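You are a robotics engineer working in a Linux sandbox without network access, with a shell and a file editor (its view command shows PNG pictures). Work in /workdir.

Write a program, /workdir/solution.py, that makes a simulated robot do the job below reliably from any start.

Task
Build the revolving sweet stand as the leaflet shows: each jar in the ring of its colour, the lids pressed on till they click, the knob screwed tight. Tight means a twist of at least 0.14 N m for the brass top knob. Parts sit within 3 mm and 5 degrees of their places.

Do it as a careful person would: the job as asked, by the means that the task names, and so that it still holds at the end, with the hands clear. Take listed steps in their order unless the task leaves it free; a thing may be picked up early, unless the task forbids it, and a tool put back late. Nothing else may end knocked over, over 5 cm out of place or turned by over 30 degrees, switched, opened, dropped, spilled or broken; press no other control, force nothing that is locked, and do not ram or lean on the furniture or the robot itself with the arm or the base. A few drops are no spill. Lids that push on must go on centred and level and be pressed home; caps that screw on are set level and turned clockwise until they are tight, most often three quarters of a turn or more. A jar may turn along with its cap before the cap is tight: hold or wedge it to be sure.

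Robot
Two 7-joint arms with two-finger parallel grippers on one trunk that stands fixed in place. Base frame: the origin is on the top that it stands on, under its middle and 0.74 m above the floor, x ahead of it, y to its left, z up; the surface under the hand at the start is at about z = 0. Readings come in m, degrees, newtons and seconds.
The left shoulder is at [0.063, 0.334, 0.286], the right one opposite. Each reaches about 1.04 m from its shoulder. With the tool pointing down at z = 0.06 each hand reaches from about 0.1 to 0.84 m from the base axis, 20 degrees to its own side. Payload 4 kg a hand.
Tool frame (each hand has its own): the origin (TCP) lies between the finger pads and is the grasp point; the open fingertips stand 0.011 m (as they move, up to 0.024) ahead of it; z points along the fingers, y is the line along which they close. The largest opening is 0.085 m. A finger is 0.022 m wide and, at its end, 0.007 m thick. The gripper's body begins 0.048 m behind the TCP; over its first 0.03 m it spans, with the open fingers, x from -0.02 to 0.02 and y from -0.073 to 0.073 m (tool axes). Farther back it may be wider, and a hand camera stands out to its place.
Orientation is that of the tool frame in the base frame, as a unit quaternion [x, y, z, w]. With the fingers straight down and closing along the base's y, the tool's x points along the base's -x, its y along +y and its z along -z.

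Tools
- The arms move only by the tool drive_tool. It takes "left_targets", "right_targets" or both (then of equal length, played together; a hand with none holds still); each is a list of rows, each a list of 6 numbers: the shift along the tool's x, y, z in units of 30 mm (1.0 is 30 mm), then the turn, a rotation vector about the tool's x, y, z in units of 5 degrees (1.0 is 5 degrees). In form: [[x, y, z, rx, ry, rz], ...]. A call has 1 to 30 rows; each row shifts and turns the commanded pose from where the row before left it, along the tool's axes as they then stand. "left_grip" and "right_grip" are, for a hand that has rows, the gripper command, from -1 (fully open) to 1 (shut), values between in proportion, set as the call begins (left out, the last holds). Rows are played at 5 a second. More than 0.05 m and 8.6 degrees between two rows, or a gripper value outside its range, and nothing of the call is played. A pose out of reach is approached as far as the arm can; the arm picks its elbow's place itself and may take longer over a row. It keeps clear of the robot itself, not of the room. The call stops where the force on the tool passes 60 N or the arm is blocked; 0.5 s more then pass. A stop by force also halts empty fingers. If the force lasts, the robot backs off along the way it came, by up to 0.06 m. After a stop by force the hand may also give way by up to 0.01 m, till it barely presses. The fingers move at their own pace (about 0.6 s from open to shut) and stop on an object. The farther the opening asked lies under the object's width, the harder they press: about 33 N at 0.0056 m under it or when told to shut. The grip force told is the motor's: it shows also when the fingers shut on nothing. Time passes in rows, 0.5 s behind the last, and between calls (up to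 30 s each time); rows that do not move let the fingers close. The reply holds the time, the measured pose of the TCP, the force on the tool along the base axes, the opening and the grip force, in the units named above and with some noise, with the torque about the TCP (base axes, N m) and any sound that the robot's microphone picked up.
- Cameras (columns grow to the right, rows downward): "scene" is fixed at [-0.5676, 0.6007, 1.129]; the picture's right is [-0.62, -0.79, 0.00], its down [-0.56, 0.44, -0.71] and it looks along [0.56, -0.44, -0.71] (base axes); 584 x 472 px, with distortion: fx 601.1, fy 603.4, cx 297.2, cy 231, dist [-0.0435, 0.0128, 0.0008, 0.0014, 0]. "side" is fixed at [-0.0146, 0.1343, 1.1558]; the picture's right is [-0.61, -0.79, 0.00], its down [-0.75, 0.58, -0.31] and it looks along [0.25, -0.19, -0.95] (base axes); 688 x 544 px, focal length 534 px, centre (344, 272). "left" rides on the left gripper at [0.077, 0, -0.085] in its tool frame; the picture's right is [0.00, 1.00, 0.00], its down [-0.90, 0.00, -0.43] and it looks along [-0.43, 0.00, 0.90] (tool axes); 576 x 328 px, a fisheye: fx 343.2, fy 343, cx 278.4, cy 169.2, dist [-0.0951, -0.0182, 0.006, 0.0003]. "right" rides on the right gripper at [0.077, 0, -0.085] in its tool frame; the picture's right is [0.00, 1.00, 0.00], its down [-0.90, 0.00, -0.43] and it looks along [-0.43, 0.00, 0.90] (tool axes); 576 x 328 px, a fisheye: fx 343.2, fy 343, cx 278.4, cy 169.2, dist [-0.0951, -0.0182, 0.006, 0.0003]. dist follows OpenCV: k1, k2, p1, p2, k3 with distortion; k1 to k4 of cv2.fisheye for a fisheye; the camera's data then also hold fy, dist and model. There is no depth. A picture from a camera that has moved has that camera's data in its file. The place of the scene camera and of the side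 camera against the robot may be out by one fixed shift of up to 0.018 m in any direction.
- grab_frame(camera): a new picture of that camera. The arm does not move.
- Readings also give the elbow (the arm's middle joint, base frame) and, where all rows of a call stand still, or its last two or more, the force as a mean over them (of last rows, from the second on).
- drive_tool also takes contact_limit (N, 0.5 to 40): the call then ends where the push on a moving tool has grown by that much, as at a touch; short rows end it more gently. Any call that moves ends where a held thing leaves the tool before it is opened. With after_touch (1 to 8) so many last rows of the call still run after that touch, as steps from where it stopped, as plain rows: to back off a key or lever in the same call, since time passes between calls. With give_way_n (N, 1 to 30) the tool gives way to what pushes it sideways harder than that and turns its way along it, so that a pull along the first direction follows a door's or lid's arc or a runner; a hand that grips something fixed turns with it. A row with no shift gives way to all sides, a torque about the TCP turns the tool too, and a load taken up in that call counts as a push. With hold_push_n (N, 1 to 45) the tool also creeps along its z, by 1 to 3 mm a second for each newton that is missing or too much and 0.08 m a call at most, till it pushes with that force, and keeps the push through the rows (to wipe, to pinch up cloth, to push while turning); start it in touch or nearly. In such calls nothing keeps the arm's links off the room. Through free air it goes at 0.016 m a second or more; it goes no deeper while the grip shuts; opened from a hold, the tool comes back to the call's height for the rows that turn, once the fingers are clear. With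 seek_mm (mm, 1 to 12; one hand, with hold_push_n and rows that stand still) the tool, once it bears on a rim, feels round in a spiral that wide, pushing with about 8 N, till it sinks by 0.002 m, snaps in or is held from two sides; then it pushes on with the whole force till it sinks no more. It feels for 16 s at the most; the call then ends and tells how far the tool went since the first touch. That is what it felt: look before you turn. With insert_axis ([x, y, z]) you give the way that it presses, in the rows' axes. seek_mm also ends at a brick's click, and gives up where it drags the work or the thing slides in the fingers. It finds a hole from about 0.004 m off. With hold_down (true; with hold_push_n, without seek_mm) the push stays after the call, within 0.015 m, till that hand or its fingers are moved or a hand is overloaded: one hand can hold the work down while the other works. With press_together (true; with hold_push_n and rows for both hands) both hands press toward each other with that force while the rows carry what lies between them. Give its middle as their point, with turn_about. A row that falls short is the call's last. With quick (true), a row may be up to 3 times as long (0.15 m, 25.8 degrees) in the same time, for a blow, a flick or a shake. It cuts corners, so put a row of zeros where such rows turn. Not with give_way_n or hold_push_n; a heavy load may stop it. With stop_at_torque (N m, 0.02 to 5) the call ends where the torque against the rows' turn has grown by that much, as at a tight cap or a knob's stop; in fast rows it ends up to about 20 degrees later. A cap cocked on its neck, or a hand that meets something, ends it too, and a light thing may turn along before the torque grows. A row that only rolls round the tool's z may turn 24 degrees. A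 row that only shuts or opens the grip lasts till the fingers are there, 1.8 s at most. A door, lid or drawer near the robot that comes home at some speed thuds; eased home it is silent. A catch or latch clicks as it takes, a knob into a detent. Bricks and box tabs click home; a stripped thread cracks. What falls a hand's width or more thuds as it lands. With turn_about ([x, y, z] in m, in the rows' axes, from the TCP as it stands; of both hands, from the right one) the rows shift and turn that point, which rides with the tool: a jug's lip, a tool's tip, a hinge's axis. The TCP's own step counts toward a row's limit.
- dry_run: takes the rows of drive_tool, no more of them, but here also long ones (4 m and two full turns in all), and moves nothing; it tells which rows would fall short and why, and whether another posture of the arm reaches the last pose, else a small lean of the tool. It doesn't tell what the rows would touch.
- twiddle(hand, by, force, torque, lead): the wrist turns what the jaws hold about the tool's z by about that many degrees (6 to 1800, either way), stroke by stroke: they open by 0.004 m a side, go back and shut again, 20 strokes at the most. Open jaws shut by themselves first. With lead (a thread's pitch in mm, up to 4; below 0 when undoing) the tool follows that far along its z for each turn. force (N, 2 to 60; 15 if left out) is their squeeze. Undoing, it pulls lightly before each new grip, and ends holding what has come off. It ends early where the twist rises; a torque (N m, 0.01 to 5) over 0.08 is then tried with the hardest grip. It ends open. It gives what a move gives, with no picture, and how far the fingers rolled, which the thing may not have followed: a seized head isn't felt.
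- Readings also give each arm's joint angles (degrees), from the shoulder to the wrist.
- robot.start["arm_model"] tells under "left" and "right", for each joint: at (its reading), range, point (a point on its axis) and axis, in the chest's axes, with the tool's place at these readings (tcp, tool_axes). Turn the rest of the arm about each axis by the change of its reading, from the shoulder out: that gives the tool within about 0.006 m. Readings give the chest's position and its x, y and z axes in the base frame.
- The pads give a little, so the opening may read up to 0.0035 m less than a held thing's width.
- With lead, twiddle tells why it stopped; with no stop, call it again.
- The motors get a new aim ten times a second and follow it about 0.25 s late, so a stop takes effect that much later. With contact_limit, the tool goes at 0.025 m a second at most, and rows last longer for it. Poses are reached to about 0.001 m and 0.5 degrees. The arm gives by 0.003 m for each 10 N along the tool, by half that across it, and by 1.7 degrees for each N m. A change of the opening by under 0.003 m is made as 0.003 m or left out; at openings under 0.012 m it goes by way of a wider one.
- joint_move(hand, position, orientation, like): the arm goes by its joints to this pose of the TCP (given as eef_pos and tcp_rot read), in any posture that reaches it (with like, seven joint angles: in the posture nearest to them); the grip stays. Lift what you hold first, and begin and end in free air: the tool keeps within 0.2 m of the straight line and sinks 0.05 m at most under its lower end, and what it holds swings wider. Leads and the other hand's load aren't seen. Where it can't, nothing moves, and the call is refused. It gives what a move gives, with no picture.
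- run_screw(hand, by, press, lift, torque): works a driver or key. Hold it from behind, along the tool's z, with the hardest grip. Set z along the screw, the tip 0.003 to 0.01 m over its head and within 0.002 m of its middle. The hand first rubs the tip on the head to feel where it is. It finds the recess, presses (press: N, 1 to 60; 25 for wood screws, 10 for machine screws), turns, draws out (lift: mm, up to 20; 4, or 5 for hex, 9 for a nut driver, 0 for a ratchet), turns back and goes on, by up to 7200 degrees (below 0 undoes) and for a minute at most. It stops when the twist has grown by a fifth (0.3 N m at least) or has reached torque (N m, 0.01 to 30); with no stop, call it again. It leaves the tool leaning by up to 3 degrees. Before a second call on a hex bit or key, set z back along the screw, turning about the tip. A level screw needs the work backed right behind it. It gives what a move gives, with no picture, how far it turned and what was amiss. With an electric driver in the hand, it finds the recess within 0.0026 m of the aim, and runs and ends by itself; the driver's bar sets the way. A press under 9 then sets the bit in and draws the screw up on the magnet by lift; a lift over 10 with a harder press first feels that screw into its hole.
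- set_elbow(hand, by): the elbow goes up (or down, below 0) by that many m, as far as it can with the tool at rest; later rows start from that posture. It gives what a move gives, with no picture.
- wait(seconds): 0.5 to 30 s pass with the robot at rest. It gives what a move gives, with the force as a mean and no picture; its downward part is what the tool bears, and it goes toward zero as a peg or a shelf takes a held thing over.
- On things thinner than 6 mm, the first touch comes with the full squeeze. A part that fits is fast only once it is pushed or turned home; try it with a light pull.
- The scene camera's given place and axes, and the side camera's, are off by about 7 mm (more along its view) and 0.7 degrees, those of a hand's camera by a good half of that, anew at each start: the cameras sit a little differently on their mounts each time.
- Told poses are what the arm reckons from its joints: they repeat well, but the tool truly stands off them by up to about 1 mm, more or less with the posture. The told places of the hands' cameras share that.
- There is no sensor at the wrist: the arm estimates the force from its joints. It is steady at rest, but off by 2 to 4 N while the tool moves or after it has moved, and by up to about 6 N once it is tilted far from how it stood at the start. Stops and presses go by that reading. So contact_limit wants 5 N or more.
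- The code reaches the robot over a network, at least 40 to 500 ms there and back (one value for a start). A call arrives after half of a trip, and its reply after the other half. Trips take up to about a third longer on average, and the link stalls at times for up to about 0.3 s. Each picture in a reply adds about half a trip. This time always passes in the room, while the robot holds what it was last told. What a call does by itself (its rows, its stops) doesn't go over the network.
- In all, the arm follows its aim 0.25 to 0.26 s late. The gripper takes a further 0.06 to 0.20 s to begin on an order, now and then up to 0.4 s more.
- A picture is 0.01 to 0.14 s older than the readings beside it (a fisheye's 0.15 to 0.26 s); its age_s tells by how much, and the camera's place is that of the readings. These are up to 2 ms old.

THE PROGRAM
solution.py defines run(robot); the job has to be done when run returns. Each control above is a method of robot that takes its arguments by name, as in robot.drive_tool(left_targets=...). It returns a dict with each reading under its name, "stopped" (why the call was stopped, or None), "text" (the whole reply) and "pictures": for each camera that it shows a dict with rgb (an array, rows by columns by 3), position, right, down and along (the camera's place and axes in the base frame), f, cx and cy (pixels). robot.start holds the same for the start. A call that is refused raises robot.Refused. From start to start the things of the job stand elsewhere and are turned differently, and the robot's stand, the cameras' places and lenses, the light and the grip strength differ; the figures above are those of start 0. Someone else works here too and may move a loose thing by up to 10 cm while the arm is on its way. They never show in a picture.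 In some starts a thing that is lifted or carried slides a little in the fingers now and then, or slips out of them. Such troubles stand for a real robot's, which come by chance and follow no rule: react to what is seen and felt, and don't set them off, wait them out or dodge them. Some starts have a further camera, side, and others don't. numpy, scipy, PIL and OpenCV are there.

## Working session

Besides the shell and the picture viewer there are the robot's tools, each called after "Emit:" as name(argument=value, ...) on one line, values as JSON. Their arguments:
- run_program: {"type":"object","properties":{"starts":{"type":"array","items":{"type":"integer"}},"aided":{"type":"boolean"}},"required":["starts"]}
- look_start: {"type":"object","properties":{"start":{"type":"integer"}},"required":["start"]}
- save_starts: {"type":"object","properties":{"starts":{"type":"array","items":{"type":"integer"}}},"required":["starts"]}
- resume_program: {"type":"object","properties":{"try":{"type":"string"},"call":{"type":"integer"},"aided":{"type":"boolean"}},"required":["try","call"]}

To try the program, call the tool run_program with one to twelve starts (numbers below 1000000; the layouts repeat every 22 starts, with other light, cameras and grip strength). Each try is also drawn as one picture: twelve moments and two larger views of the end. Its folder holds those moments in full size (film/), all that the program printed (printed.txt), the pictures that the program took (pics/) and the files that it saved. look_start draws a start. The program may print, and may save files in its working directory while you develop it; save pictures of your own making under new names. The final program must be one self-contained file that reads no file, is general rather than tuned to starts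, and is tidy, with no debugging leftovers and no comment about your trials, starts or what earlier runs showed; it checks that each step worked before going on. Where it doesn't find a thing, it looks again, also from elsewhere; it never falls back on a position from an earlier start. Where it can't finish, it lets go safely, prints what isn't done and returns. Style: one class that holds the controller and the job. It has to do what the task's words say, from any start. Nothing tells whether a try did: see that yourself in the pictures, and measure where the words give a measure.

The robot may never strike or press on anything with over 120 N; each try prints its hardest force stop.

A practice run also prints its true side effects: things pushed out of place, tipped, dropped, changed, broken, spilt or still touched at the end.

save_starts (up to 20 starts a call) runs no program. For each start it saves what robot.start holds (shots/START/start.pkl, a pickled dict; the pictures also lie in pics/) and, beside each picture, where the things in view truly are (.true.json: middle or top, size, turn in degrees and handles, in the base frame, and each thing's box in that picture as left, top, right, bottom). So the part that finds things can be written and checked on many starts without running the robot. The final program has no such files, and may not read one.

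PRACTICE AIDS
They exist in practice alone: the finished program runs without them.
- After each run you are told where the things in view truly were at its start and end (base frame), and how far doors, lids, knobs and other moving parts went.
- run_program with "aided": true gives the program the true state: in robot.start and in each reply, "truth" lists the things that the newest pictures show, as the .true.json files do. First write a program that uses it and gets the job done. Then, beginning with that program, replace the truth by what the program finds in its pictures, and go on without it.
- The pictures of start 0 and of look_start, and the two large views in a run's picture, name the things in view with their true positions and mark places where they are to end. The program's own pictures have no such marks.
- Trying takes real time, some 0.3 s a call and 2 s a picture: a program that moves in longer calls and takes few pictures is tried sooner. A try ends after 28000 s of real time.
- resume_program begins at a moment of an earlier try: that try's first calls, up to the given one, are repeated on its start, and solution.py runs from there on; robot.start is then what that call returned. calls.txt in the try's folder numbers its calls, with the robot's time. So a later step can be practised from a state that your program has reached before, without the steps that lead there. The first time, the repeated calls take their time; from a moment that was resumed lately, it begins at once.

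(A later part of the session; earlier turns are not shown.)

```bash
        needs = np.maximum(np.linalg.norm(np.diff(tcps, axis=0), axis=1) / (0.2 * speed),
                           (turns[:-1].inv() * turns[1:]).magnitude() / (8 * DEG))
        marks = np.append(0, np.cumsum(needs + 1e-6))
        pace = np.ones(int(marks[-1]) + 1 + (marks[-1] > 1))
        if len(pace) > 2:
            pace[[0, -1]] = 0.5
        times = np.minimum(np.append(0, np.cumsum(pace)) / pace.sum() * marks[-1], marks[-1])
        points = np.column_stack([np.interp(times, marks, column) for column in tcps.T])
        turns = Slerp(marks, turns)(times)
        rows = np.hstack([turns[:-1].inv().apply(np.diff(points, axis=0)) / 0.03,
                          (turns[:-1].inv() * turns[1:]).as_rotvec() / (5 * DEG)])
        for first in range(0, len(rows), 30):
            if stopped := self.play(hand, rows[first:first + 30], **options):
                return stopped
        return None

    def rise(self, hand, height):
        if self.aims[hand][0][2] < height - 0.002:
            self.drive(hand, at_height(self.aims[hand][0], height), speed=0.15)

    def grip(self, hand, opening):
        self.play(hand, np.zeros((1, 6)), **{hand + "_grip": float(np.clip(1 - 2 * opening / FULL_OPENING, -1, 1))})

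    def push_down(self, hand, force, **options):
        down = self.aims[hand][1].T @ -UP
        return self.play(hand, np.zeros((4, 6)), hold_push_n=force, insert_axis=down.tolist(), **options)

    def transit(self, hand, goal):
        """Takes an empty hand through free air to a posture. Tells whether it got there."""
        arm, refusals = self.arms[hand], 0
        for _ in range(5):
            ways = plan_transits(arm, self.joints(hand), goal, self.room(self.things, hand, parked=False), self.random)
            if not ways:
                return False
            way = ways[refusals % len(ways)]
            try:
                for joints in way[1:][np.abs(np.diff(way, axis=0)).max(1) > 0.5 * DEG]:
                    _, _, tcp, axes = forward(arm, joints)
                    self.call("joint_move", hand=hand, position=tcp.tolist(), like=(joints / DEG).tolist(),
                              orientation=Rotation.from_matrix(axes).as_quat().tolist())
                    self.aims[hand] = self.pose(hand)
                    if np.abs(self.joints(hand) - joints).max() > 15 * DEG:
                        break
                tcp, axes = self.pose(hand)
                if all(np.abs(now - wanted).max() < 0.03 for now, wanted in zip((tcp, axes), forward(arm, goal)[2:])):
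                    return True
            except self.robot.Refused:
                refusals += 1
        return False

    def park(self, hand):
        """Takes an arm out of the way, from higher up if it finds no way from where it is."""
        for _ in range(3):
            if np.abs(self.joints(hand) - PARKED).max() < 15 * DEG or self.transit(hand, PARKED):
                return
            self.rise(hand, self.aims[hand][0][2] + 0.06)
        raise RuntimeError(f"the {hand} arm finds no way back")

    def reach(self, hand, posture):
        self.park(HANDS[hand == "left"])
        return self.transit(hand, posture)

    # ------------------------------------------------------------ looking

    def look(self, hand):
        picture = self.call("grab_frame", camera=hand)["pictures"][hand]
        machine = TRUNK + [cylinder for side in HANDS
                           for cylinder in arm_cylinders(self.arms[side], self.joints(side), side != hand)]
        view = make_view(hand, picture, *self.pose(hand), self.state[hand + "_opening"], machine)
        aim(view, self.mounts[hand])
        if hand not in self.whites:
            self.whites[hand] = table_colour(view)
        develop(view, self.whites[hand])
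        self.hide_leaflet([view])
        return view

    def hide_leaflet(self, views):
        """Blanks out the leaflet, whose drawings look like the parts."""
        for view, leaflet in itertools.product(views, self.every("leaflet")):
            corners = leaflet.at + Rotation.from_rotvec(leaflet.yaw * UP).apply(CORNERS["leaflet"])
            grid = np.linspace(np.linspace(corners[0], corners[1], 6), np.linspace(corners[3], corners[2], 6), 5)
            for row, column in itertools.product(range(4), range(5)):
                paint(view, grid[row:row + 2, column:column + 2].reshape(-1, 3))

    def look_at(self, point, distance, earlier=()):
        """A view down on a point, from another side than the earlier views; none if no hand gets there."""
        choices = []
        for hand, arm in self.arms.items():
            for cost, joints, eye in viewpoints(arm, self.mounts[hand], point, distance, self.room(self.things, hand)):
                cost += 0.8 * np.abs(joints - self.joints(hand)).max()
                choices.append((cost + 4 * sum(np.linalg.norm(eye - view.eye) < 0.15 for view in earlier), hand, joints))
        for _, hand, joints in sorted(choices, key=lambda choice: choice[0])[:4]:
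            if self.reach(hand, joints):
                return [self.look(hand)]
        return []

    def locate(self, views, thing, bounds, least=1.0):
        """Puts a thing where the views best show it within bounds: on the table, on the board or on its peg."""
        others, board = self.besides(thing), self.the("board")
        room, levels = self.room(others), [(0.0, bounds)]
        if board and thing.kind in ("washer", "sign", "knob", "jar", "lid"):
            levels.append((BOARD_TOP, around(board.at, 0.125)))
        if thing.kind == "washer":
            levels.append((PEG_SEAT, around(board.at, 0.1) if board else bounds))
        found = []
        for height, (x_from, x_to, y_from, y_to) in levels:
            part = max(x_from, bounds[0]), min(x_to, bounds[1]), max(y_from, bounds[2]), min(y_to, bounds[3])
            if part[0] < part[1] and part[2] < part[3]:
                found += search(views, altered(thing, at=height * UP), others, room, part)
        best = max((place for place in found if self.supported(place)), key=merit, default=None)
        if not best or merit(best) < least:
            return False
        if thing is board and np.cos(best.yaw - thing.yaw) < 0:
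            best.yaw += np.pi
        thing.at, thing.yaw = best.at, best.yaw
        if self.askew(thing):
            thing.at[2] -= 0.002
        if thing.at[2] == PEG_SEAT and board and (thing.at - board.at) @ level(board.yaw) > 0:
            board.yaw += np.pi
        if not any(thing is other for other in self.things):
            self.things.append(thing)
        return True

    def supported(self, place):
        """Whether there is something under a thing at this place."""
        board = self.the("board")
        if place.at[2] == PEG_SEAT and board:
            pegs = board.at + np.outer([-PEG_ASIDE, PEG_ASIDE], level(board.yaw))
            return np.linalg.norm((pegs - place.at)[:, :2], axis=1).min() < 0.02
        return place.at[2] != BOARD_TOP or self.off_board(place.at)[0] < PARTS[place.kind].body[0][0] + 0.004

    def hunt(self, thing):
        """Looks for a thing: round its last place from two sides, then over the whole table."""
        lookouts = np.array(list(itertools.product(np.arange(0.04, 1, 0.21), np.arange(-0.56, 0.6, 0.28), [0.01])))
        lookouts = lookouts[gaps(lookouts, 0, self.room(self.every("leaflet"))) > 0.01]
        lookouts = lookouts[np.argsort(np.linalg.norm(lookouts - thing.at, axis=1))]
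        known = any(thing is other for other in self.things)
        views = []
        for point in [at_height(thing.at, 0.01)] * 2 * known + list(lookouts):
            views = views[-3:] + self.look_at(point, 0.4, views)
            if views and self.locate(views, thing, around(point, 0.22)):
                return
        raise RuntimeError(f"cannot find the {name_of(thing)}")

    def notice_moves(self, view, target):
        """Follows the things in a view that no longer are where they were."""
        for thing in self.every("board") + self.loose():
            if thing is not target and np.linalg.norm(view.eye - thing.at) < 0.4:
                seen = settle([view], thing, cores(self.besides(thing)), 0.006)
                if seen.share > 0.4 and seen.fit < 0.25:
                    self.locate([view], thing, around(thing.at, 0.12), least=1.25)

    def survey(self):
        """Looks over the table from high postures, sets the cameras right and finds everything on it."""
        body = np.vstack([link_balls(forward(self.arms[hand], self.joints(hand))[0]) for hand in HANDS]
                         + [placed(hand_balls(FULL_OPENING), *self.pose(hand)) for hand in HANDS])
        self.walls = [np.append(-way, max(least, (body @ way).max() + 0.08))[None]  # until the real wall is known
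                      for way, least in zip(level(np.array([0, 90, -90]) * DEG), (0.68, 0.44, 0.44))]
        for hand in HANDS:
            self.rise(hand, 0.34)
        self.walls.append(np.append(UP, -0.27)[None])
        views, careful = [], self.walls
        for swing_in in (0, 15, 30):
            self.walls = careful
            for hand in sorted(HANDS, key=lambda hand: abs(self.pose(hand)[0][1])):
                for posture in [*SURVEY[::1 if self.joints(hand)[6] > 0 else -1] + np.eye(7)[0] * swing_in * DEG, PARKED]:
                    if self.transit(hand, posture):
                        views.append(self.look(hand))
            self.walls, self.things = [], []
            if views and all(self.locate(views, unseen(kind), TABLE, 0.7) for kind in ("foot", "turntable")):
                for reach in (0.013, 0.003):
                    calibrate(views, self.mounts, self.told, self.things, reach)
                if self.locate(views, unseen("leaflet"), TABLE):
                    break
        else:
            self.walls = careful
            raise RuntimeError("cannot find the foot, the turntable and the leaflet")
        leaflet = self.the("leaflet")
        facing = level(np.round(leaflet.yaw / (np.pi / 2)) * np.pi / 2)
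        self.walls = [np.append(facing, 0.11 - leaflet.at @ facing)[None]]
        self.hide_leaflet(views)
        wanted = [unseen("sign"), *(unseen("jar", colour) for colour in COLOURS),
                  *map(unseen, ("washer", "knob", "lid", "lid", "lid", "lid"))]
        self.locate(views, unseen("board"), TABLE)
        missing = [thing for thing in wanted if not self.locate(views, thing, TABLE)]
        calibrate(views, self.mounts, self.told, self.every("foot") + self.every("turntable") + self.every("lid"), 0.003)
        for thing in missing:
            self.hunt(thing)

    def measure_stand(self, views):
        """Finds where the stand is and how it is turned, from these views and all since it was last touched."""
        if not views:
            return False
        self.stand_views = self.stand_views[-2:] + views
        foot, parts = self.the("foot"), [thing for thing in self.things if thing.fitted]
        base = next(iter(self.every("turntable", True)), foot)
        riders, turn = [part for part in parts if part.colour], 16 * DEG * (base is not foot)
        seen = settle(self.stand_views, base, cores(self.things), 0.004, turn, riders)
        if settle(views, seen, cores(self.things), 0.003).fit < 0.25:
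            others = self.besides(*parts)
            found = [place for place in search(views, base, others, self.room(others), around(base.at, 0.12))
                     if merit(place) > 1.05 and place.share > 0.3]
            if found:
                seen, self.stand_views = max(found, key=merit), views
        if seen.share < 0.35 or seen.fit < 0.3:
            return False
        base.yaw, foot.at = seen.yaw, at_height(seen.at, 0.0)
        for part in self.besides(foot, *self.loose()):
            if part.fitted:
                part.at = at_height(self.goal(part, part.colour), part.at[2])
        return True

    def inspect_stand(self):
        """Takes a fresh look at the stand, from further sides if need be."""
        self.stand_views = []
        for _ in range(4):
            if self.measure_stand(self.look_at(at_height(self.the("foot").at, 0.06), 0.33, self.stand_views)):
                return
        raise RuntimeError("cannot see the stand")
E
cat > src/n_job.py <<'E'

    # ------------------------------------------------------------ taking and setting down

    def part(self, thing):
        """A thing's measures, with the pads kept off what it lies on."""
        part = PARTS[thing.kind]
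        return altered(part, depth=0.0012) if thing.kind == "washer" and thing.at[2] != PEG_SEAT else part

    def plans(self, thing, sources, goals, tilts, lifts, doubt=0.0, most=12):
        """Carries by either hand from one of the sources to one of the goals. The more doubt, the more chance decides."""
        part, plans = self.part(thing), []
        for hand, arm in self.arms.items():
            room = self.room(self.besides(thing), hand)
            starts = ends(arm, part, sources, tilts, room, True)
            starts.cost += doubt * self.random.uniform(size=len(starts.cost))
            if self.askew(thing) and len(sources) == 1:
                starts.cost += 4 * np.abs(np.sin(starts.heading - self.off_board(thing.at)[1]))
            if len(starts.cost):
                finishes = ends(arm, part, goals, np.unique(starts.tilt) / DEG, room, False)
                plans += [altered(plan, hand=hand, part=part, thing=thing, goals=goals)
                          for plan in plan_carries(arm, part, starts, finishes, lifts, room, most)]
        return sorted(plans, key=lambda plan: plan.cost)

    def free_spots(self, thing):
        """Places to set a thing down, well spread. They lie among the other things, and so on the table."""
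        others, radius = self.besides(thing), max(radius for radius, _, _ in PARTS[thing.kind].body)
        known = [other.at for other in others] + [arm.shoulder for arm in self.arms.values()] + self.seen_at
        spots = np.array(list(itertools.product(np.arange(0.1, 0.8, 0.02), np.arange(-0.6, 0.6, 0.02), [0.0])))
        spots = spots[Delaunay(np.array(known)[:, :2]).find_simplex(spots[:, :2]) >= 0]
        gap = np.minimum(gaps(spots + 0.005 * UP, radius, self.room(others), far=0.2),
                         np.linalg.norm(spots - self.the("foot").at, axis=1) - 0.12 - radius)
        cramped = sum(np.maximum(0.33 - np.linalg.norm((spots - arm.shoulder)[:, :2], axis=1), 0) for arm in self.arms.values())
        worth = np.where(gap > 0.015, np.minimum(gap, 0.05) - 0.3 * cramped - 0.03 * np.abs(spots[:, :2] - (0.35, 0)).sum(1), -np.inf)
        chosen = []
        while len(chosen) < 10 and np.isfinite(worth.max(initial=-np.inf)):
            chosen.append(spots[worth.argmax()])
            worth[np.linalg.norm(spots - chosen[-1], axis=1) < 0.09] = -np.inf
        return np.array(chosen).reshape(-1, 3)

    def plans_aside(self, thing, goals, doubt):
        """Carries to a free spot; with goals, to one from which there is a carry on to them, whose cost is added."""
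        part, spots = PARTS[thing.kind], self.free_spots(thing)
        onward = np.zeros(len(spots))
        if len(goals) and len(spots):
            onward += np.inf
            for plan in self.plans(thing, spots, goals, part.tilts[:3], part.lifts, most=40):
                onward[plan.source] = min(onward[plan.source], plan.cost)
        best = np.argsort(onward)[:min(np.isfinite(onward).sum(), 5)]
        if not len(best):
            return []
        tilts = sorted({*TILTS, *part.tilts})
        plans = self.plans(thing, thing.at[None], spots[best], tilts, (0.11, 0.215), doubt, most=24)
        return sorted((altered(plan, cost=plan.cost + onward[best[plan.spot]]) for plan in plans), key=lambda plan: plan.cost)

    def holds(self, plan):
        return abs(self.state[plan.hand + "_opening"] - plan.part.width + 0.001) < 0.0045

    def held_at(self, plan):
        return self.pose(plan.hand)[0] - plan.offset

    def adjusted(self, plan):
        """The plan for where its thing was just seen and for how the arm really stands; none if the way isn't free."""
        arm, room = self.arms[plan.hand], self.room(self.besides(plan.thing), plan.hand)
        tcp = plan.thing.at + grasp_offset(plan.part, plan.heading, plan.tilt)
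        if np.linalg.norm(tcp - plan.start) > 0.02 or grasp_gap(plan.part, tcp, plan.axes[0], room, True) < 0.001:
            return None
        joints = steady(arm, self.joints(plan.hand), line(self.pose(plan.hand)[0], tcp, 3))[-1]
        starts = Record(**{key: np.array([value]) for key, value in dict(
            spot=0, tilt=plan.tilt, heading=plan.heading, tcp=tcp, cost=0.0, joints=joints).items()})
        plans = plan_carries(arm, plan.part, starts, plan.finishes, plan.lifts, room, 6)
        return altered(plan, **vars(min(plans, key=lambda plan: plan.cost))) if plans else None

    def take(self, plan):
        """Looks closely at a plan's thing, grips it and carries it to over its goal. Gives the plan as it was done."""
        hand, thing, axes = plan.hand, plan.thing, plan.axes[0]
        above, look = approach(plan.start, axes)
        way_up = np.vstack([line(plan.start, look, 3), line(look, above, 4)])
        if not self.reach(hand, steady(self.arms[hand], plan.joints, way_up)[-1]):
            return None
        self.grip(hand, jaw_opening(plan.part, True))
        self.drive(hand, [above, look], axes, 0.15)
        view = self.look(hand)
        self.notice_moves(view, thing)
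        found = self.locate([view], thing, around(thing.at, 0.12), least=0.9)
        if found and self.part(thing).depth == plan.part.depth and (plan := self.adjusted(plan)):
            self.drive(hand, plan.start + 0.6 * (approach(plan.start, axes)[1] - plan.start), axes, 0.1)
            self.drive(hand, plan.start, axes, 0.03, contact_limit=12)
            if np.linalg.norm(self.pose(hand)[0] - plan.start) < 0.004:
                self.grip(hand, 0)
                if self.holds(plan):
                    return self.carry(plan)
                self.grip(hand, jaw_opening(plan.part, True))
        self.drive(hand, [look, above], axes, 0.12)
        if not found:
            self.hunt(thing)
        return None

    def carry(self, plan):
        hand, thing = plan.hand, plan.thing
        plan.origin, plan.offset = thing.at, grasp_offset(plan.part, plan.heading + plan.turn, plan.tilt)
        stopped = (self.drive(hand, plan.tcps[:5], plan.axes[:5], 0.12)
                   or self.drive(hand, plan.tcps[5:21], plan.axes[5:21]))
        thing.at = self.held_at(plan)
        if not stopped and self.holds(plan) and np.linalg.norm(self.pose(hand)[0] - plan.tcps[20]) < 0.01:
            thing.yaw += plan.turn
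            return plan
        self.put_back(plan)
        return None

    def put_back(self, plan):
        """Sets a held thing down where it came from. If it has left the fingers, finds it again."""
        hand, thing = plan.hand, plan.thing
        if self.holds(plan):
            step = np.linalg.norm(plan.tcps[:21] - self.pose(hand)[0], axis=1).argmin()
            if not self.drive(hand, plan.tcps[step::-1], plan.axes[step::-1], 0.15):
                self.drive(hand, plan.start - 0.002 * UP, plan.axes[0], 0.03, contact_limit=8)
        lost = not self.holds(plan)
        self.release(plan, at_height(self.held_at(plan), 0.0) if lost else plan.origin)
        if lost:
            self.hunt(thing)

    def release(self, plan, at):
        self.grip(plan.hand, jaw_opening(plan.part, False))
        self.rise(plan.hand, max(plan.tcps[20, 2], 0.24))
        plan.thing.at = at

    def lower(self, plan, goal, limit=8):
        """Lowers a held thing toward its goal until it bears on something. Gives how high over the goal that is."""
        stopped = self.drive(plan.hand, goal - 0.007 * UP + plan.offset, plan.axes[20], 0.03, contact_limit=limit)
        plan.thing.at = self.held_at(plan)
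        return plan.thing.at[2] - goal[2] if stopped else -np.inf

    def set_aside(self, plan):
        """Takes a thing to a free spot."""
        if plan := self.take(plan):
            spot = plan.goals[plan.spot]
            if not self.drive(plan.hand, spot + 0.03 * UP + plan.offset, plan.axes[20], 0.12):
                self.lower(plan, spot)
            if self.holds(plan):
                self.release(plan, spot)
            else:
                self.put_back(plan)

    def make_room(self, point, distance, keep):
        """Sets aside the nearest loose thing within a distance of a point, if there is one."""
        def apart(thing):
            return np.linalg.norm((thing.at - point)[:2]) - max(radius for radius, _, _ in PARTS[thing.kind].body)

        for thing in sorted(self.loose(), key=apart):
            if thing is not keep and apart(thing) < distance and (plans := self.plans_aside(thing, [], 1.0)):
                self.set_aside(plans[0])
                return True
        return False

    def fetch(self, thing, colours, doubt):
        """Takes a thing to over one of its goals, by way of a free spot where the direct way is poor."""
        part, failures = PARTS[thing.kind], 0
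        for _ in range(10):
            goals = np.array([self.goal(thing, colour) for colour in colours]) + 0.004 * UP * (thing.kind == "washer")
            direct = [] if self.askew(thing) else self.plans(thing, thing.at[None], goals, part.tilts, part.lifts, doubt)
            cost = direct[0].cost if direct else np.inf
            worthwhile = not direct or (cost > 6 + doubt and thing.kind not in ("washer", "turntable"))
            aside = self.plans_aside(thing, goals, doubt) if worthwhile else []
            if aside and aside[0].cost + 1 < cost:
                self.set_aside(aside[0])
            elif direct:
                if plan := self.take(direct[0]):
                    return plan
            elif not self.make_room(thing.at if failures % 2 == 0 else goals[0], 0.2, thing):
                break
            failures += 1
            doubt += 0.4
        raise RuntimeError(f"cannot take the {name_of(thing)} to the stand")

    # ------------------------------------------------------------ the job

    def seat(self, plan, goal):
        """Lowers a held thing onto its goal, feeling for the opening where it catches. Tells whether it got there."""
        hand, slack, threaded = plan.hand, plan.part.slack, goal[2] < 0.1 and plan.thing.kind != "jar"
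        if plan.thing.kind in ("jar", "lid"):
            self.drive(hand, [at_height(goal, plan.thing.at[2]) + plan.offset, goal + 0.03 * UP + plan.offset], plan.axes[20], 0.1)
        else:
            self.drive(hand, at_height(goal, plan.thing.at[2]) + plan.offset, plan.axes[20], 0.1)
        for _ in range(4 if threaded else 1):
            high = self.lower(plan, goal, 12 if threaded and plan.thing.at[2] < 0.16 else 8)
            if not self.holds(plan):
                return self.regrip(plan, goal)
            if high < slack:
                return high > -0.005
            found = "two sides" in str(self.push_down(hand, 10, seek_mm=5))
            plan.thing.at = self.held_at(plan)
            goal, high = at_height(plan.thing.at, goal[2]), plan.thing.at[2] - goal[2]
            if self.holds(plan) and high < (0.015 if found else slack):
                return True
            if plan.thing.at[2] > SPINDLE_TOP - 0.004:
                break
        return False

    def regrip(self, plan, goal):
        """Feels for a thing that has slid out of the fingers over its goal, and grips it there."""
        self.grip(plan.hand, jaw_opening(plan.part, False))
        self.drive(plan.hand, goal + plan.offset, plan.axes[20], 0.03, contact_limit=8)
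        self.grip(plan.hand, 0)
        plan.thing.at = self.held_at(plan)
        return self.holds(plan) and plan.thing.at[2] < goal[2] + plan.part.slack

    def press_home(self, plan):
        """Presses a lid until it clicks."""
        for force in (16, 28, 42):
            if not self.clicked and self.holds(plan):
                self.push_down(plan.hand, force)
        return self.clicked

    def screw_tight(self, plan):
        """Turns the knob clockwise until the twist has twice risen to the torque asked for."""
        hand, tight = plan.hand, 0
        for turn in range(12):
            torque = KNOB_TORQUE if turn < 9 else 0.7 * KNOB_TORQUE  # fingers that slip never feel the full torque
            reply = self.call("twiddle", hand=hand, by=45 if tight else 360, force=15, torque=torque, lead=KNOB_PITCH)
            self.aims[hand] = self.pose(hand)
            tight = tight + 1 if "torque asked" in str(reply["stopped"]) else 0
            if tight == 2:
                return True
        return False

    def fit(self, thing, colours=(None,)):
        """Puts a thing on the stand: on the spindle, or at the ring of one of these colours."""
        for attempt in range(4):
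            plan = self.fetch(thing, colours, attempt)
            colour, self.clicked = colours[plan.spot], False
            for _ in range(2):
                if not self.measure_stand([self.look(plan.hand)]):
                    self.measure_stand([self.look(HANDS[plan.hand == "left"])])
                goal = self.goal(thing, colour)
                if np.linalg.norm((goal - thing.at)[:2]) > 0.025:
                    break
                done, self.stand_views = self.seat(plan, goal), []
                if thing.kind == "lid":
                    done = abs(thing.at[2] - goal[2]) < 0.012 and self.press_home(plan)
                elif thing.kind == "knob" and done and not self.screw_tight(plan):
                    self.release(plan, goal)
                    raise RuntimeError("the knob does not get tight")
                if done:
                    self.release(plan, goal - (0.0075 * UP if thing.kind == "knob" else 0))
                    thing.fitted, thing.colour = True, colour
                    self.inspect_stand()
                    return
                if not self.holds(plan):
                    break
                self.rise(plan.hand, plan.tcps[20, 2])
                thing.at = self.held_at(plan)
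            self.put_back(plan)
            self.inspect_stand()
        raise RuntimeError(f"the {name_of(thing)} does not go on")

    def nearest_loose(self, kind):
        return min(self.every(kind, False), key=lambda thing: np.linalg.norm(thing.at - self.the("foot").at))

    def build(self):
        self.survey()
        self.seen_at = [thing.at for thing in self.things]
        self.fit(self.the("washer"))
        for _ in range(4):
            if not self.make_room(self.the("foot").at, 0.106, self.the("turntable")):
                break
        for kind in ("turntable", "sign", "knob"):
            self.fit(self.the(kind))
        for _ in COLOURS:
            jar = self.nearest_loose("jar")
            self.fit(jar, [jar.colour])
        for _ in COLOURS:
            closed = [lid.colour for lid in self.every("lid", True)]
            self.fit(self.nearest_loose("lid"), [colour for colour in COLOURS if colour not in closed])

    def work(self):
        """Builds the stand, takes the hands clear, and says what is left undone."""
        for step in (self.build, *(lambda hand=hand: self.park(hand) for hand in HANDS)):
            try:
                step()
            except (RuntimeError, self.robot.Refused) as trouble:
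                print("Stopped:", trouble)
        undone = [name_of(thing) for thing in self.loose()]
        print("Not done: " + (", ".join(undone) or "all parts") if undone or not self.things else "The stand is built.")
E
cat > src/z_run.py <<'E'


def run(robot):
    SweetStand(robot).work()
E
python3 - <<'E'
def sub(f,a,b):
    s=open(f).read();assert s.count(a)==1,(f,a,s.count(a));open(f,'w').write(s.replace(a,b))
sub('/workdir/src/a_head.py','from scipy.spatial.transform','from scipy.spatial import Delaunay\nfrom scipy.spatial.transform')
sub('/workdir/src/d_see.py','def merit(found):','''def unseen(kind, colour=None):
    """A thing that is yet to be found. The foot is where the stand is built, so it counts as fitted."""
    return Record(kind=kind, colour=colour, at=np.array([0.3, 0.0, 0.0]), yaw=0.0, fitted=kind == "foot")


def name_of(thing):
    return f"{thing.colour} {thing.kind}" if thing.colour else thing.kind


def merit(found):''')
sub('/workdir/src/m_class.py','self.things, self.walls, self.stand_views = [], [], []','self.things, self.walls, self.stand_views, self.seen_at = [], [], [], []')
E
cat dev/build.sh; dev/build.sh src/z_run.py; wc solution.py; python3 - <<'E'
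import sys;sys.path.insert(0,'/workdir/dev')
from lg import *
print([ (s['heard'],c) for c,a,s in load(0) if 'heard' in s['text']][:3])
E
```

```text
#!/bin/bash
# usage: build.sh [extra files appended]
cd /workdir; cat src/[a-y]_*.py "$@" > solution.py; python3 -c "import ast;ast.parse(open('solution.py').read())"
 1453  9687 80054 solution.py
[('snap', 'drive_tool'), ('snap', 'drive_tool'), ('snap', 'drive_tool')]
```

```bash
cd /workdir; ls -la src dev runs | head -120; wc -l src/*
```

```text
dev:
total 340
drwxr-xr-x 2 agent agent  4096 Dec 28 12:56 .
drwxr-xr-x 9 agent agent  4096 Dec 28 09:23 ..
-rw-r--r-- 1 agent agent  5410 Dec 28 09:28 aid1.py
-rw-r--r-- 1 agent agent  3053 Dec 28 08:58 base0.py
-rwxr-xr-x 1 agent agent   167 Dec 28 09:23 build.sh
-rw-r--r-- 1 agent agent   457 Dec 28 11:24 cal0.pkl
-rw-r--r-- 1 agent agent   457 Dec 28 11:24 cal1.pkl
-rw-r--r-- 1 agent agent   457 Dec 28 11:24 cal11.pkl
-rw-r--r-- 1 agent agent   457 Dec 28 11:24 cal12.pkl
-rw-r--r-- 1 agent agent   457 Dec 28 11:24 cal14.pkl
-rw-r--r-- 1 agent agent   457 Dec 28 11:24 cal2.pkl
-rw-r--r-- 1 agent agent   457 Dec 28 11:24 cal21.pkl
-rw-r--r-- 1 agent agent   457 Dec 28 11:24 cal4.pkl
-rw-r--r-- 1 agent agent   457 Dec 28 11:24 cal5.pkl
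-rw-r--r-- 1 agent agent   457 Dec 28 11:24 cal6.pkl
-rw-r--r-- 1 agent agent   457 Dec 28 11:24 cal7.pkl
-rw-r--r-- 1 agent agent   457 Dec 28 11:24 cal8.pkl
-rw-r--r-- 1 agent agent  1935 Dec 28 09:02 cam0.py
-rw-r--r-- 1 agent agent  1390 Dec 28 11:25 cl.py
-rw-r--r-- 1 agent agent  2010 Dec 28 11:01 col.py
-rw-r--r-- 1 agent agent  5160 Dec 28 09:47 devbase.py
-rw-r--r-- 1 agent agent  1965 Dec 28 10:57 events.py
-rw-r--r-- 1 agent agent  2376 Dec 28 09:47 fake.py
-rw-r--r-- 1 agent agent  1940 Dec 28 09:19 fit0.py
-rw-r--r-- 1 agent agent 10586 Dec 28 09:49 go_full.py
-rw-r--r-- 1 agent agent  1380 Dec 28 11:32 go_jm.py
-rw-r--r-- 1 agent agent   959 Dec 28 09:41 go_survey.py
-rw-r--r-- 1 agent agent  1843 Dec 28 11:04 heat.py
-rw-r--r-- 1 agent agent  1970 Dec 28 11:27 hv.py
-rw-r--r-- 1 agent agent  1488 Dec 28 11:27 jar.py
-rw-r--r-- 1 agent agent   795 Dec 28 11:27 jar2.py
-rw-r--r-- 1 agent agent   686 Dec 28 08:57 kin0.py
-rw-r--r-- 1 agent agent  1264 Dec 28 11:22 leaf.py
-rw-r--r-- 1 agent agent   391 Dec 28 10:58 lg.py
-rw-r--r-- 1 agent agent   504 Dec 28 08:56 m.py
-rw-r--r-- 1 agent agent   176 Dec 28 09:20 m13.npy
-rwxr-xr-x 1 agent agent   235 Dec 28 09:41 mk.sh
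-rw-r--r-- 1 agent agent   705 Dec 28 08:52 mont.py
-rw-r--r-- 1 agent agent   293 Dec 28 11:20 mount0.pkl
-rw-r--r-- 1 agent agent   293 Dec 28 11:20 mount1.pkl
-rw-r--r-- 1 agent agent   293 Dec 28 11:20 mount11.pkl
-rw-r--r-- 1 agent agent   293 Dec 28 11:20 mount12.pkl
-rw-r--r-- 1 agent agent   293 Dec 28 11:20 mount14.pkl
-rw-r--r-- 1 agent agent   293 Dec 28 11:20 mount2.pkl
-rw-r--r-- 1 agent agent   293 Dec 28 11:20 mount21.pkl
-rw-r--r-- 1 agent agent   293 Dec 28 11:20 mount4.pkl
-rw-r--r-- 1 agent agent   293 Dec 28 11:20 mount5.pkl
-rw-r--r-- 1 agent agent   293 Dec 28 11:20 mount6.pkl
-rw-r--r-- 1 agent agent   293 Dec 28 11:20 mount7.pkl
-rw-r--r-- 1 agent agent   293 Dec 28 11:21 mount8.pkl
-rw-r--r-- 1 agent agent  2696 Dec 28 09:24 offplan.py
-rw-r--r-- 1 agent agent  1044 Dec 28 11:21 pads.py
-rw-r--r-- 1 agent agent  1170 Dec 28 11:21 pads2.py
-rw-r--r-- 1 agent agent  1416 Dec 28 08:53 plan.py
-rwxr-xr-x 1 agent agent   249 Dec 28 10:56 pp.sh
-rw-r--r-- 1 agent agent  2129 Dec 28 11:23 pv.py
-rw-r--r-- 1 agent agent  1867 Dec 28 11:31 ring.py
-rw-r--r-- 1 agent agent  1008 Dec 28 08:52 summ.py
-rw-r--r-- 1 agent agent 41644 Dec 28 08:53 summ.txt
-rw-r--r-- 1 agent agent  2442 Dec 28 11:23 sv.py
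-rw-r--r-- 1 agent agent  1014 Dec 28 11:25 sv2.py
-rw-r--r-- 1 agent agent   596 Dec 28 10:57 t.py
-rw-r--r-- 1 agent agent   628 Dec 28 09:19 t2.py
-rw-r--r-- 1 agent agent  3380 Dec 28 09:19 t3.py
-rw-r--r-- 1 agent agent   947 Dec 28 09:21 t4.py
-rw-r--r-- 1 agent agent  1050 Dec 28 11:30 t5.py
-rw-r--r-- 1 agent agent   853 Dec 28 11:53 t6.py
-rw-r--r-- 1 agent agent  1948 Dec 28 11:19 truemount.py
-rw-r--r-- 1 agent agent   246 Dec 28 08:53 truth.py
-rw-r--r-- 1 agent agent  2069 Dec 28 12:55 yw.py
-rw-r--r-- 1 agent agent  2110 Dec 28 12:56 yw2.py

runs:
total 112
drwxr-xr-x 28 agent agent 4096 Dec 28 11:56 .
drwxr-xr-x  9 agent agent 4096 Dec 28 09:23 ..
drwxr-xr-x  4 agent agent 4096 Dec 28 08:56 003_start0
drwxr-xr-x  4 agent agent 4096 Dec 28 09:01 004_start13
drwxr-xr-x  4 agent agent 4096 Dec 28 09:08 005_start13
drwxr-xr-x  4 agent agent 4096 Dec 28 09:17 006_start13
drwxr-xr-x  4 agent agent 4096 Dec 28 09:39 007_start13
drwxr-xr-x  4 agent agent 4096 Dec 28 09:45 008_start0
drwxr-xr-x  4 agent agent 4096 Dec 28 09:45 008_start12
drwxr-xr-x  4 agent agent 4096 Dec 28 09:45 008_start21
drwxr-xr-x  4 agent agent 4096 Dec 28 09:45 008_start5
drwxr-xr-x  4 agent agent 4096 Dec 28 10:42 009_start0
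drwxr-xr-x  4 agent agent 4096 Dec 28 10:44 009_start1
drwxr-xr-x  4 agent agent 4096 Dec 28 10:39 009_start11
drwxr-xr-x  4 agent agent 4096 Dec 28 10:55 009_start12
drwxr-xr-x  4 agent agent 4096 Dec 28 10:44 009_start14
drwxr-xr-x  4 agent agent 4096 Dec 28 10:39 009_start2
drwxr-xr-x  4 agent agent 4096 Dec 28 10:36 009_start21
drwxr-xr-x  4 agent agent 4096 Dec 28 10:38 009_start4
drwxr-xr-x  4 agent agent 4096 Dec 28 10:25 009_start5
drwxr-xr-x  4 agent agent 4096 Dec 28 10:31 009_start6
drwxr-xr-x  4 agent agent 4096 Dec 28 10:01 009_start7
drwxr-xr-x  4 agent agent 4096 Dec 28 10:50 009_start8
drwxr-xr-x  4 agent agent 4096 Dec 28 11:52 010_start0
drwxr-xr-x  4 agent agent 4096 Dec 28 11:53 010_start5
drwxr-xr-x  4 agent agent 4096 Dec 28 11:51 010_start6
drwxr-xr-x  4 agent agent 4096 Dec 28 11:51 010_start7
drwxr-xr-x  4 agent agent 4096 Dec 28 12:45 011_start0

src:
total 104
drwxr-xr-x 2 agent agent  4096 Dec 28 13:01 .
drwxr-xr-x 9 agent agent  4096 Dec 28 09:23 ..
-rw-r--r-- 1 agent agent  4374 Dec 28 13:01 a_head.py
-rw-r--r-- 1 agent agent 11088 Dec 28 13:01 b_kin.py
-rw-r--r-- 1 agent agent 10696 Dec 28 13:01 c_plan.py
-rw-r--r-- 1 agent agent 21538 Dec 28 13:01 d_see.py
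-rw-r--r-- 1 agent agent 16927 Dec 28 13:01 m_class.py
-rw-r--r-- 1 agent agent 15384 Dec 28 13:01 n_job.py
-rw-r--r-- 1 agent agent    47 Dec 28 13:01 z_run.py
   72 src/a_head.py
  216 src/b_kin.py
  186 src/c_plan.py
  382 src/d_see.py
  310 src/m_class.py
  283 src/n_job.py
    4 src/z_run.py
 1453 total
```

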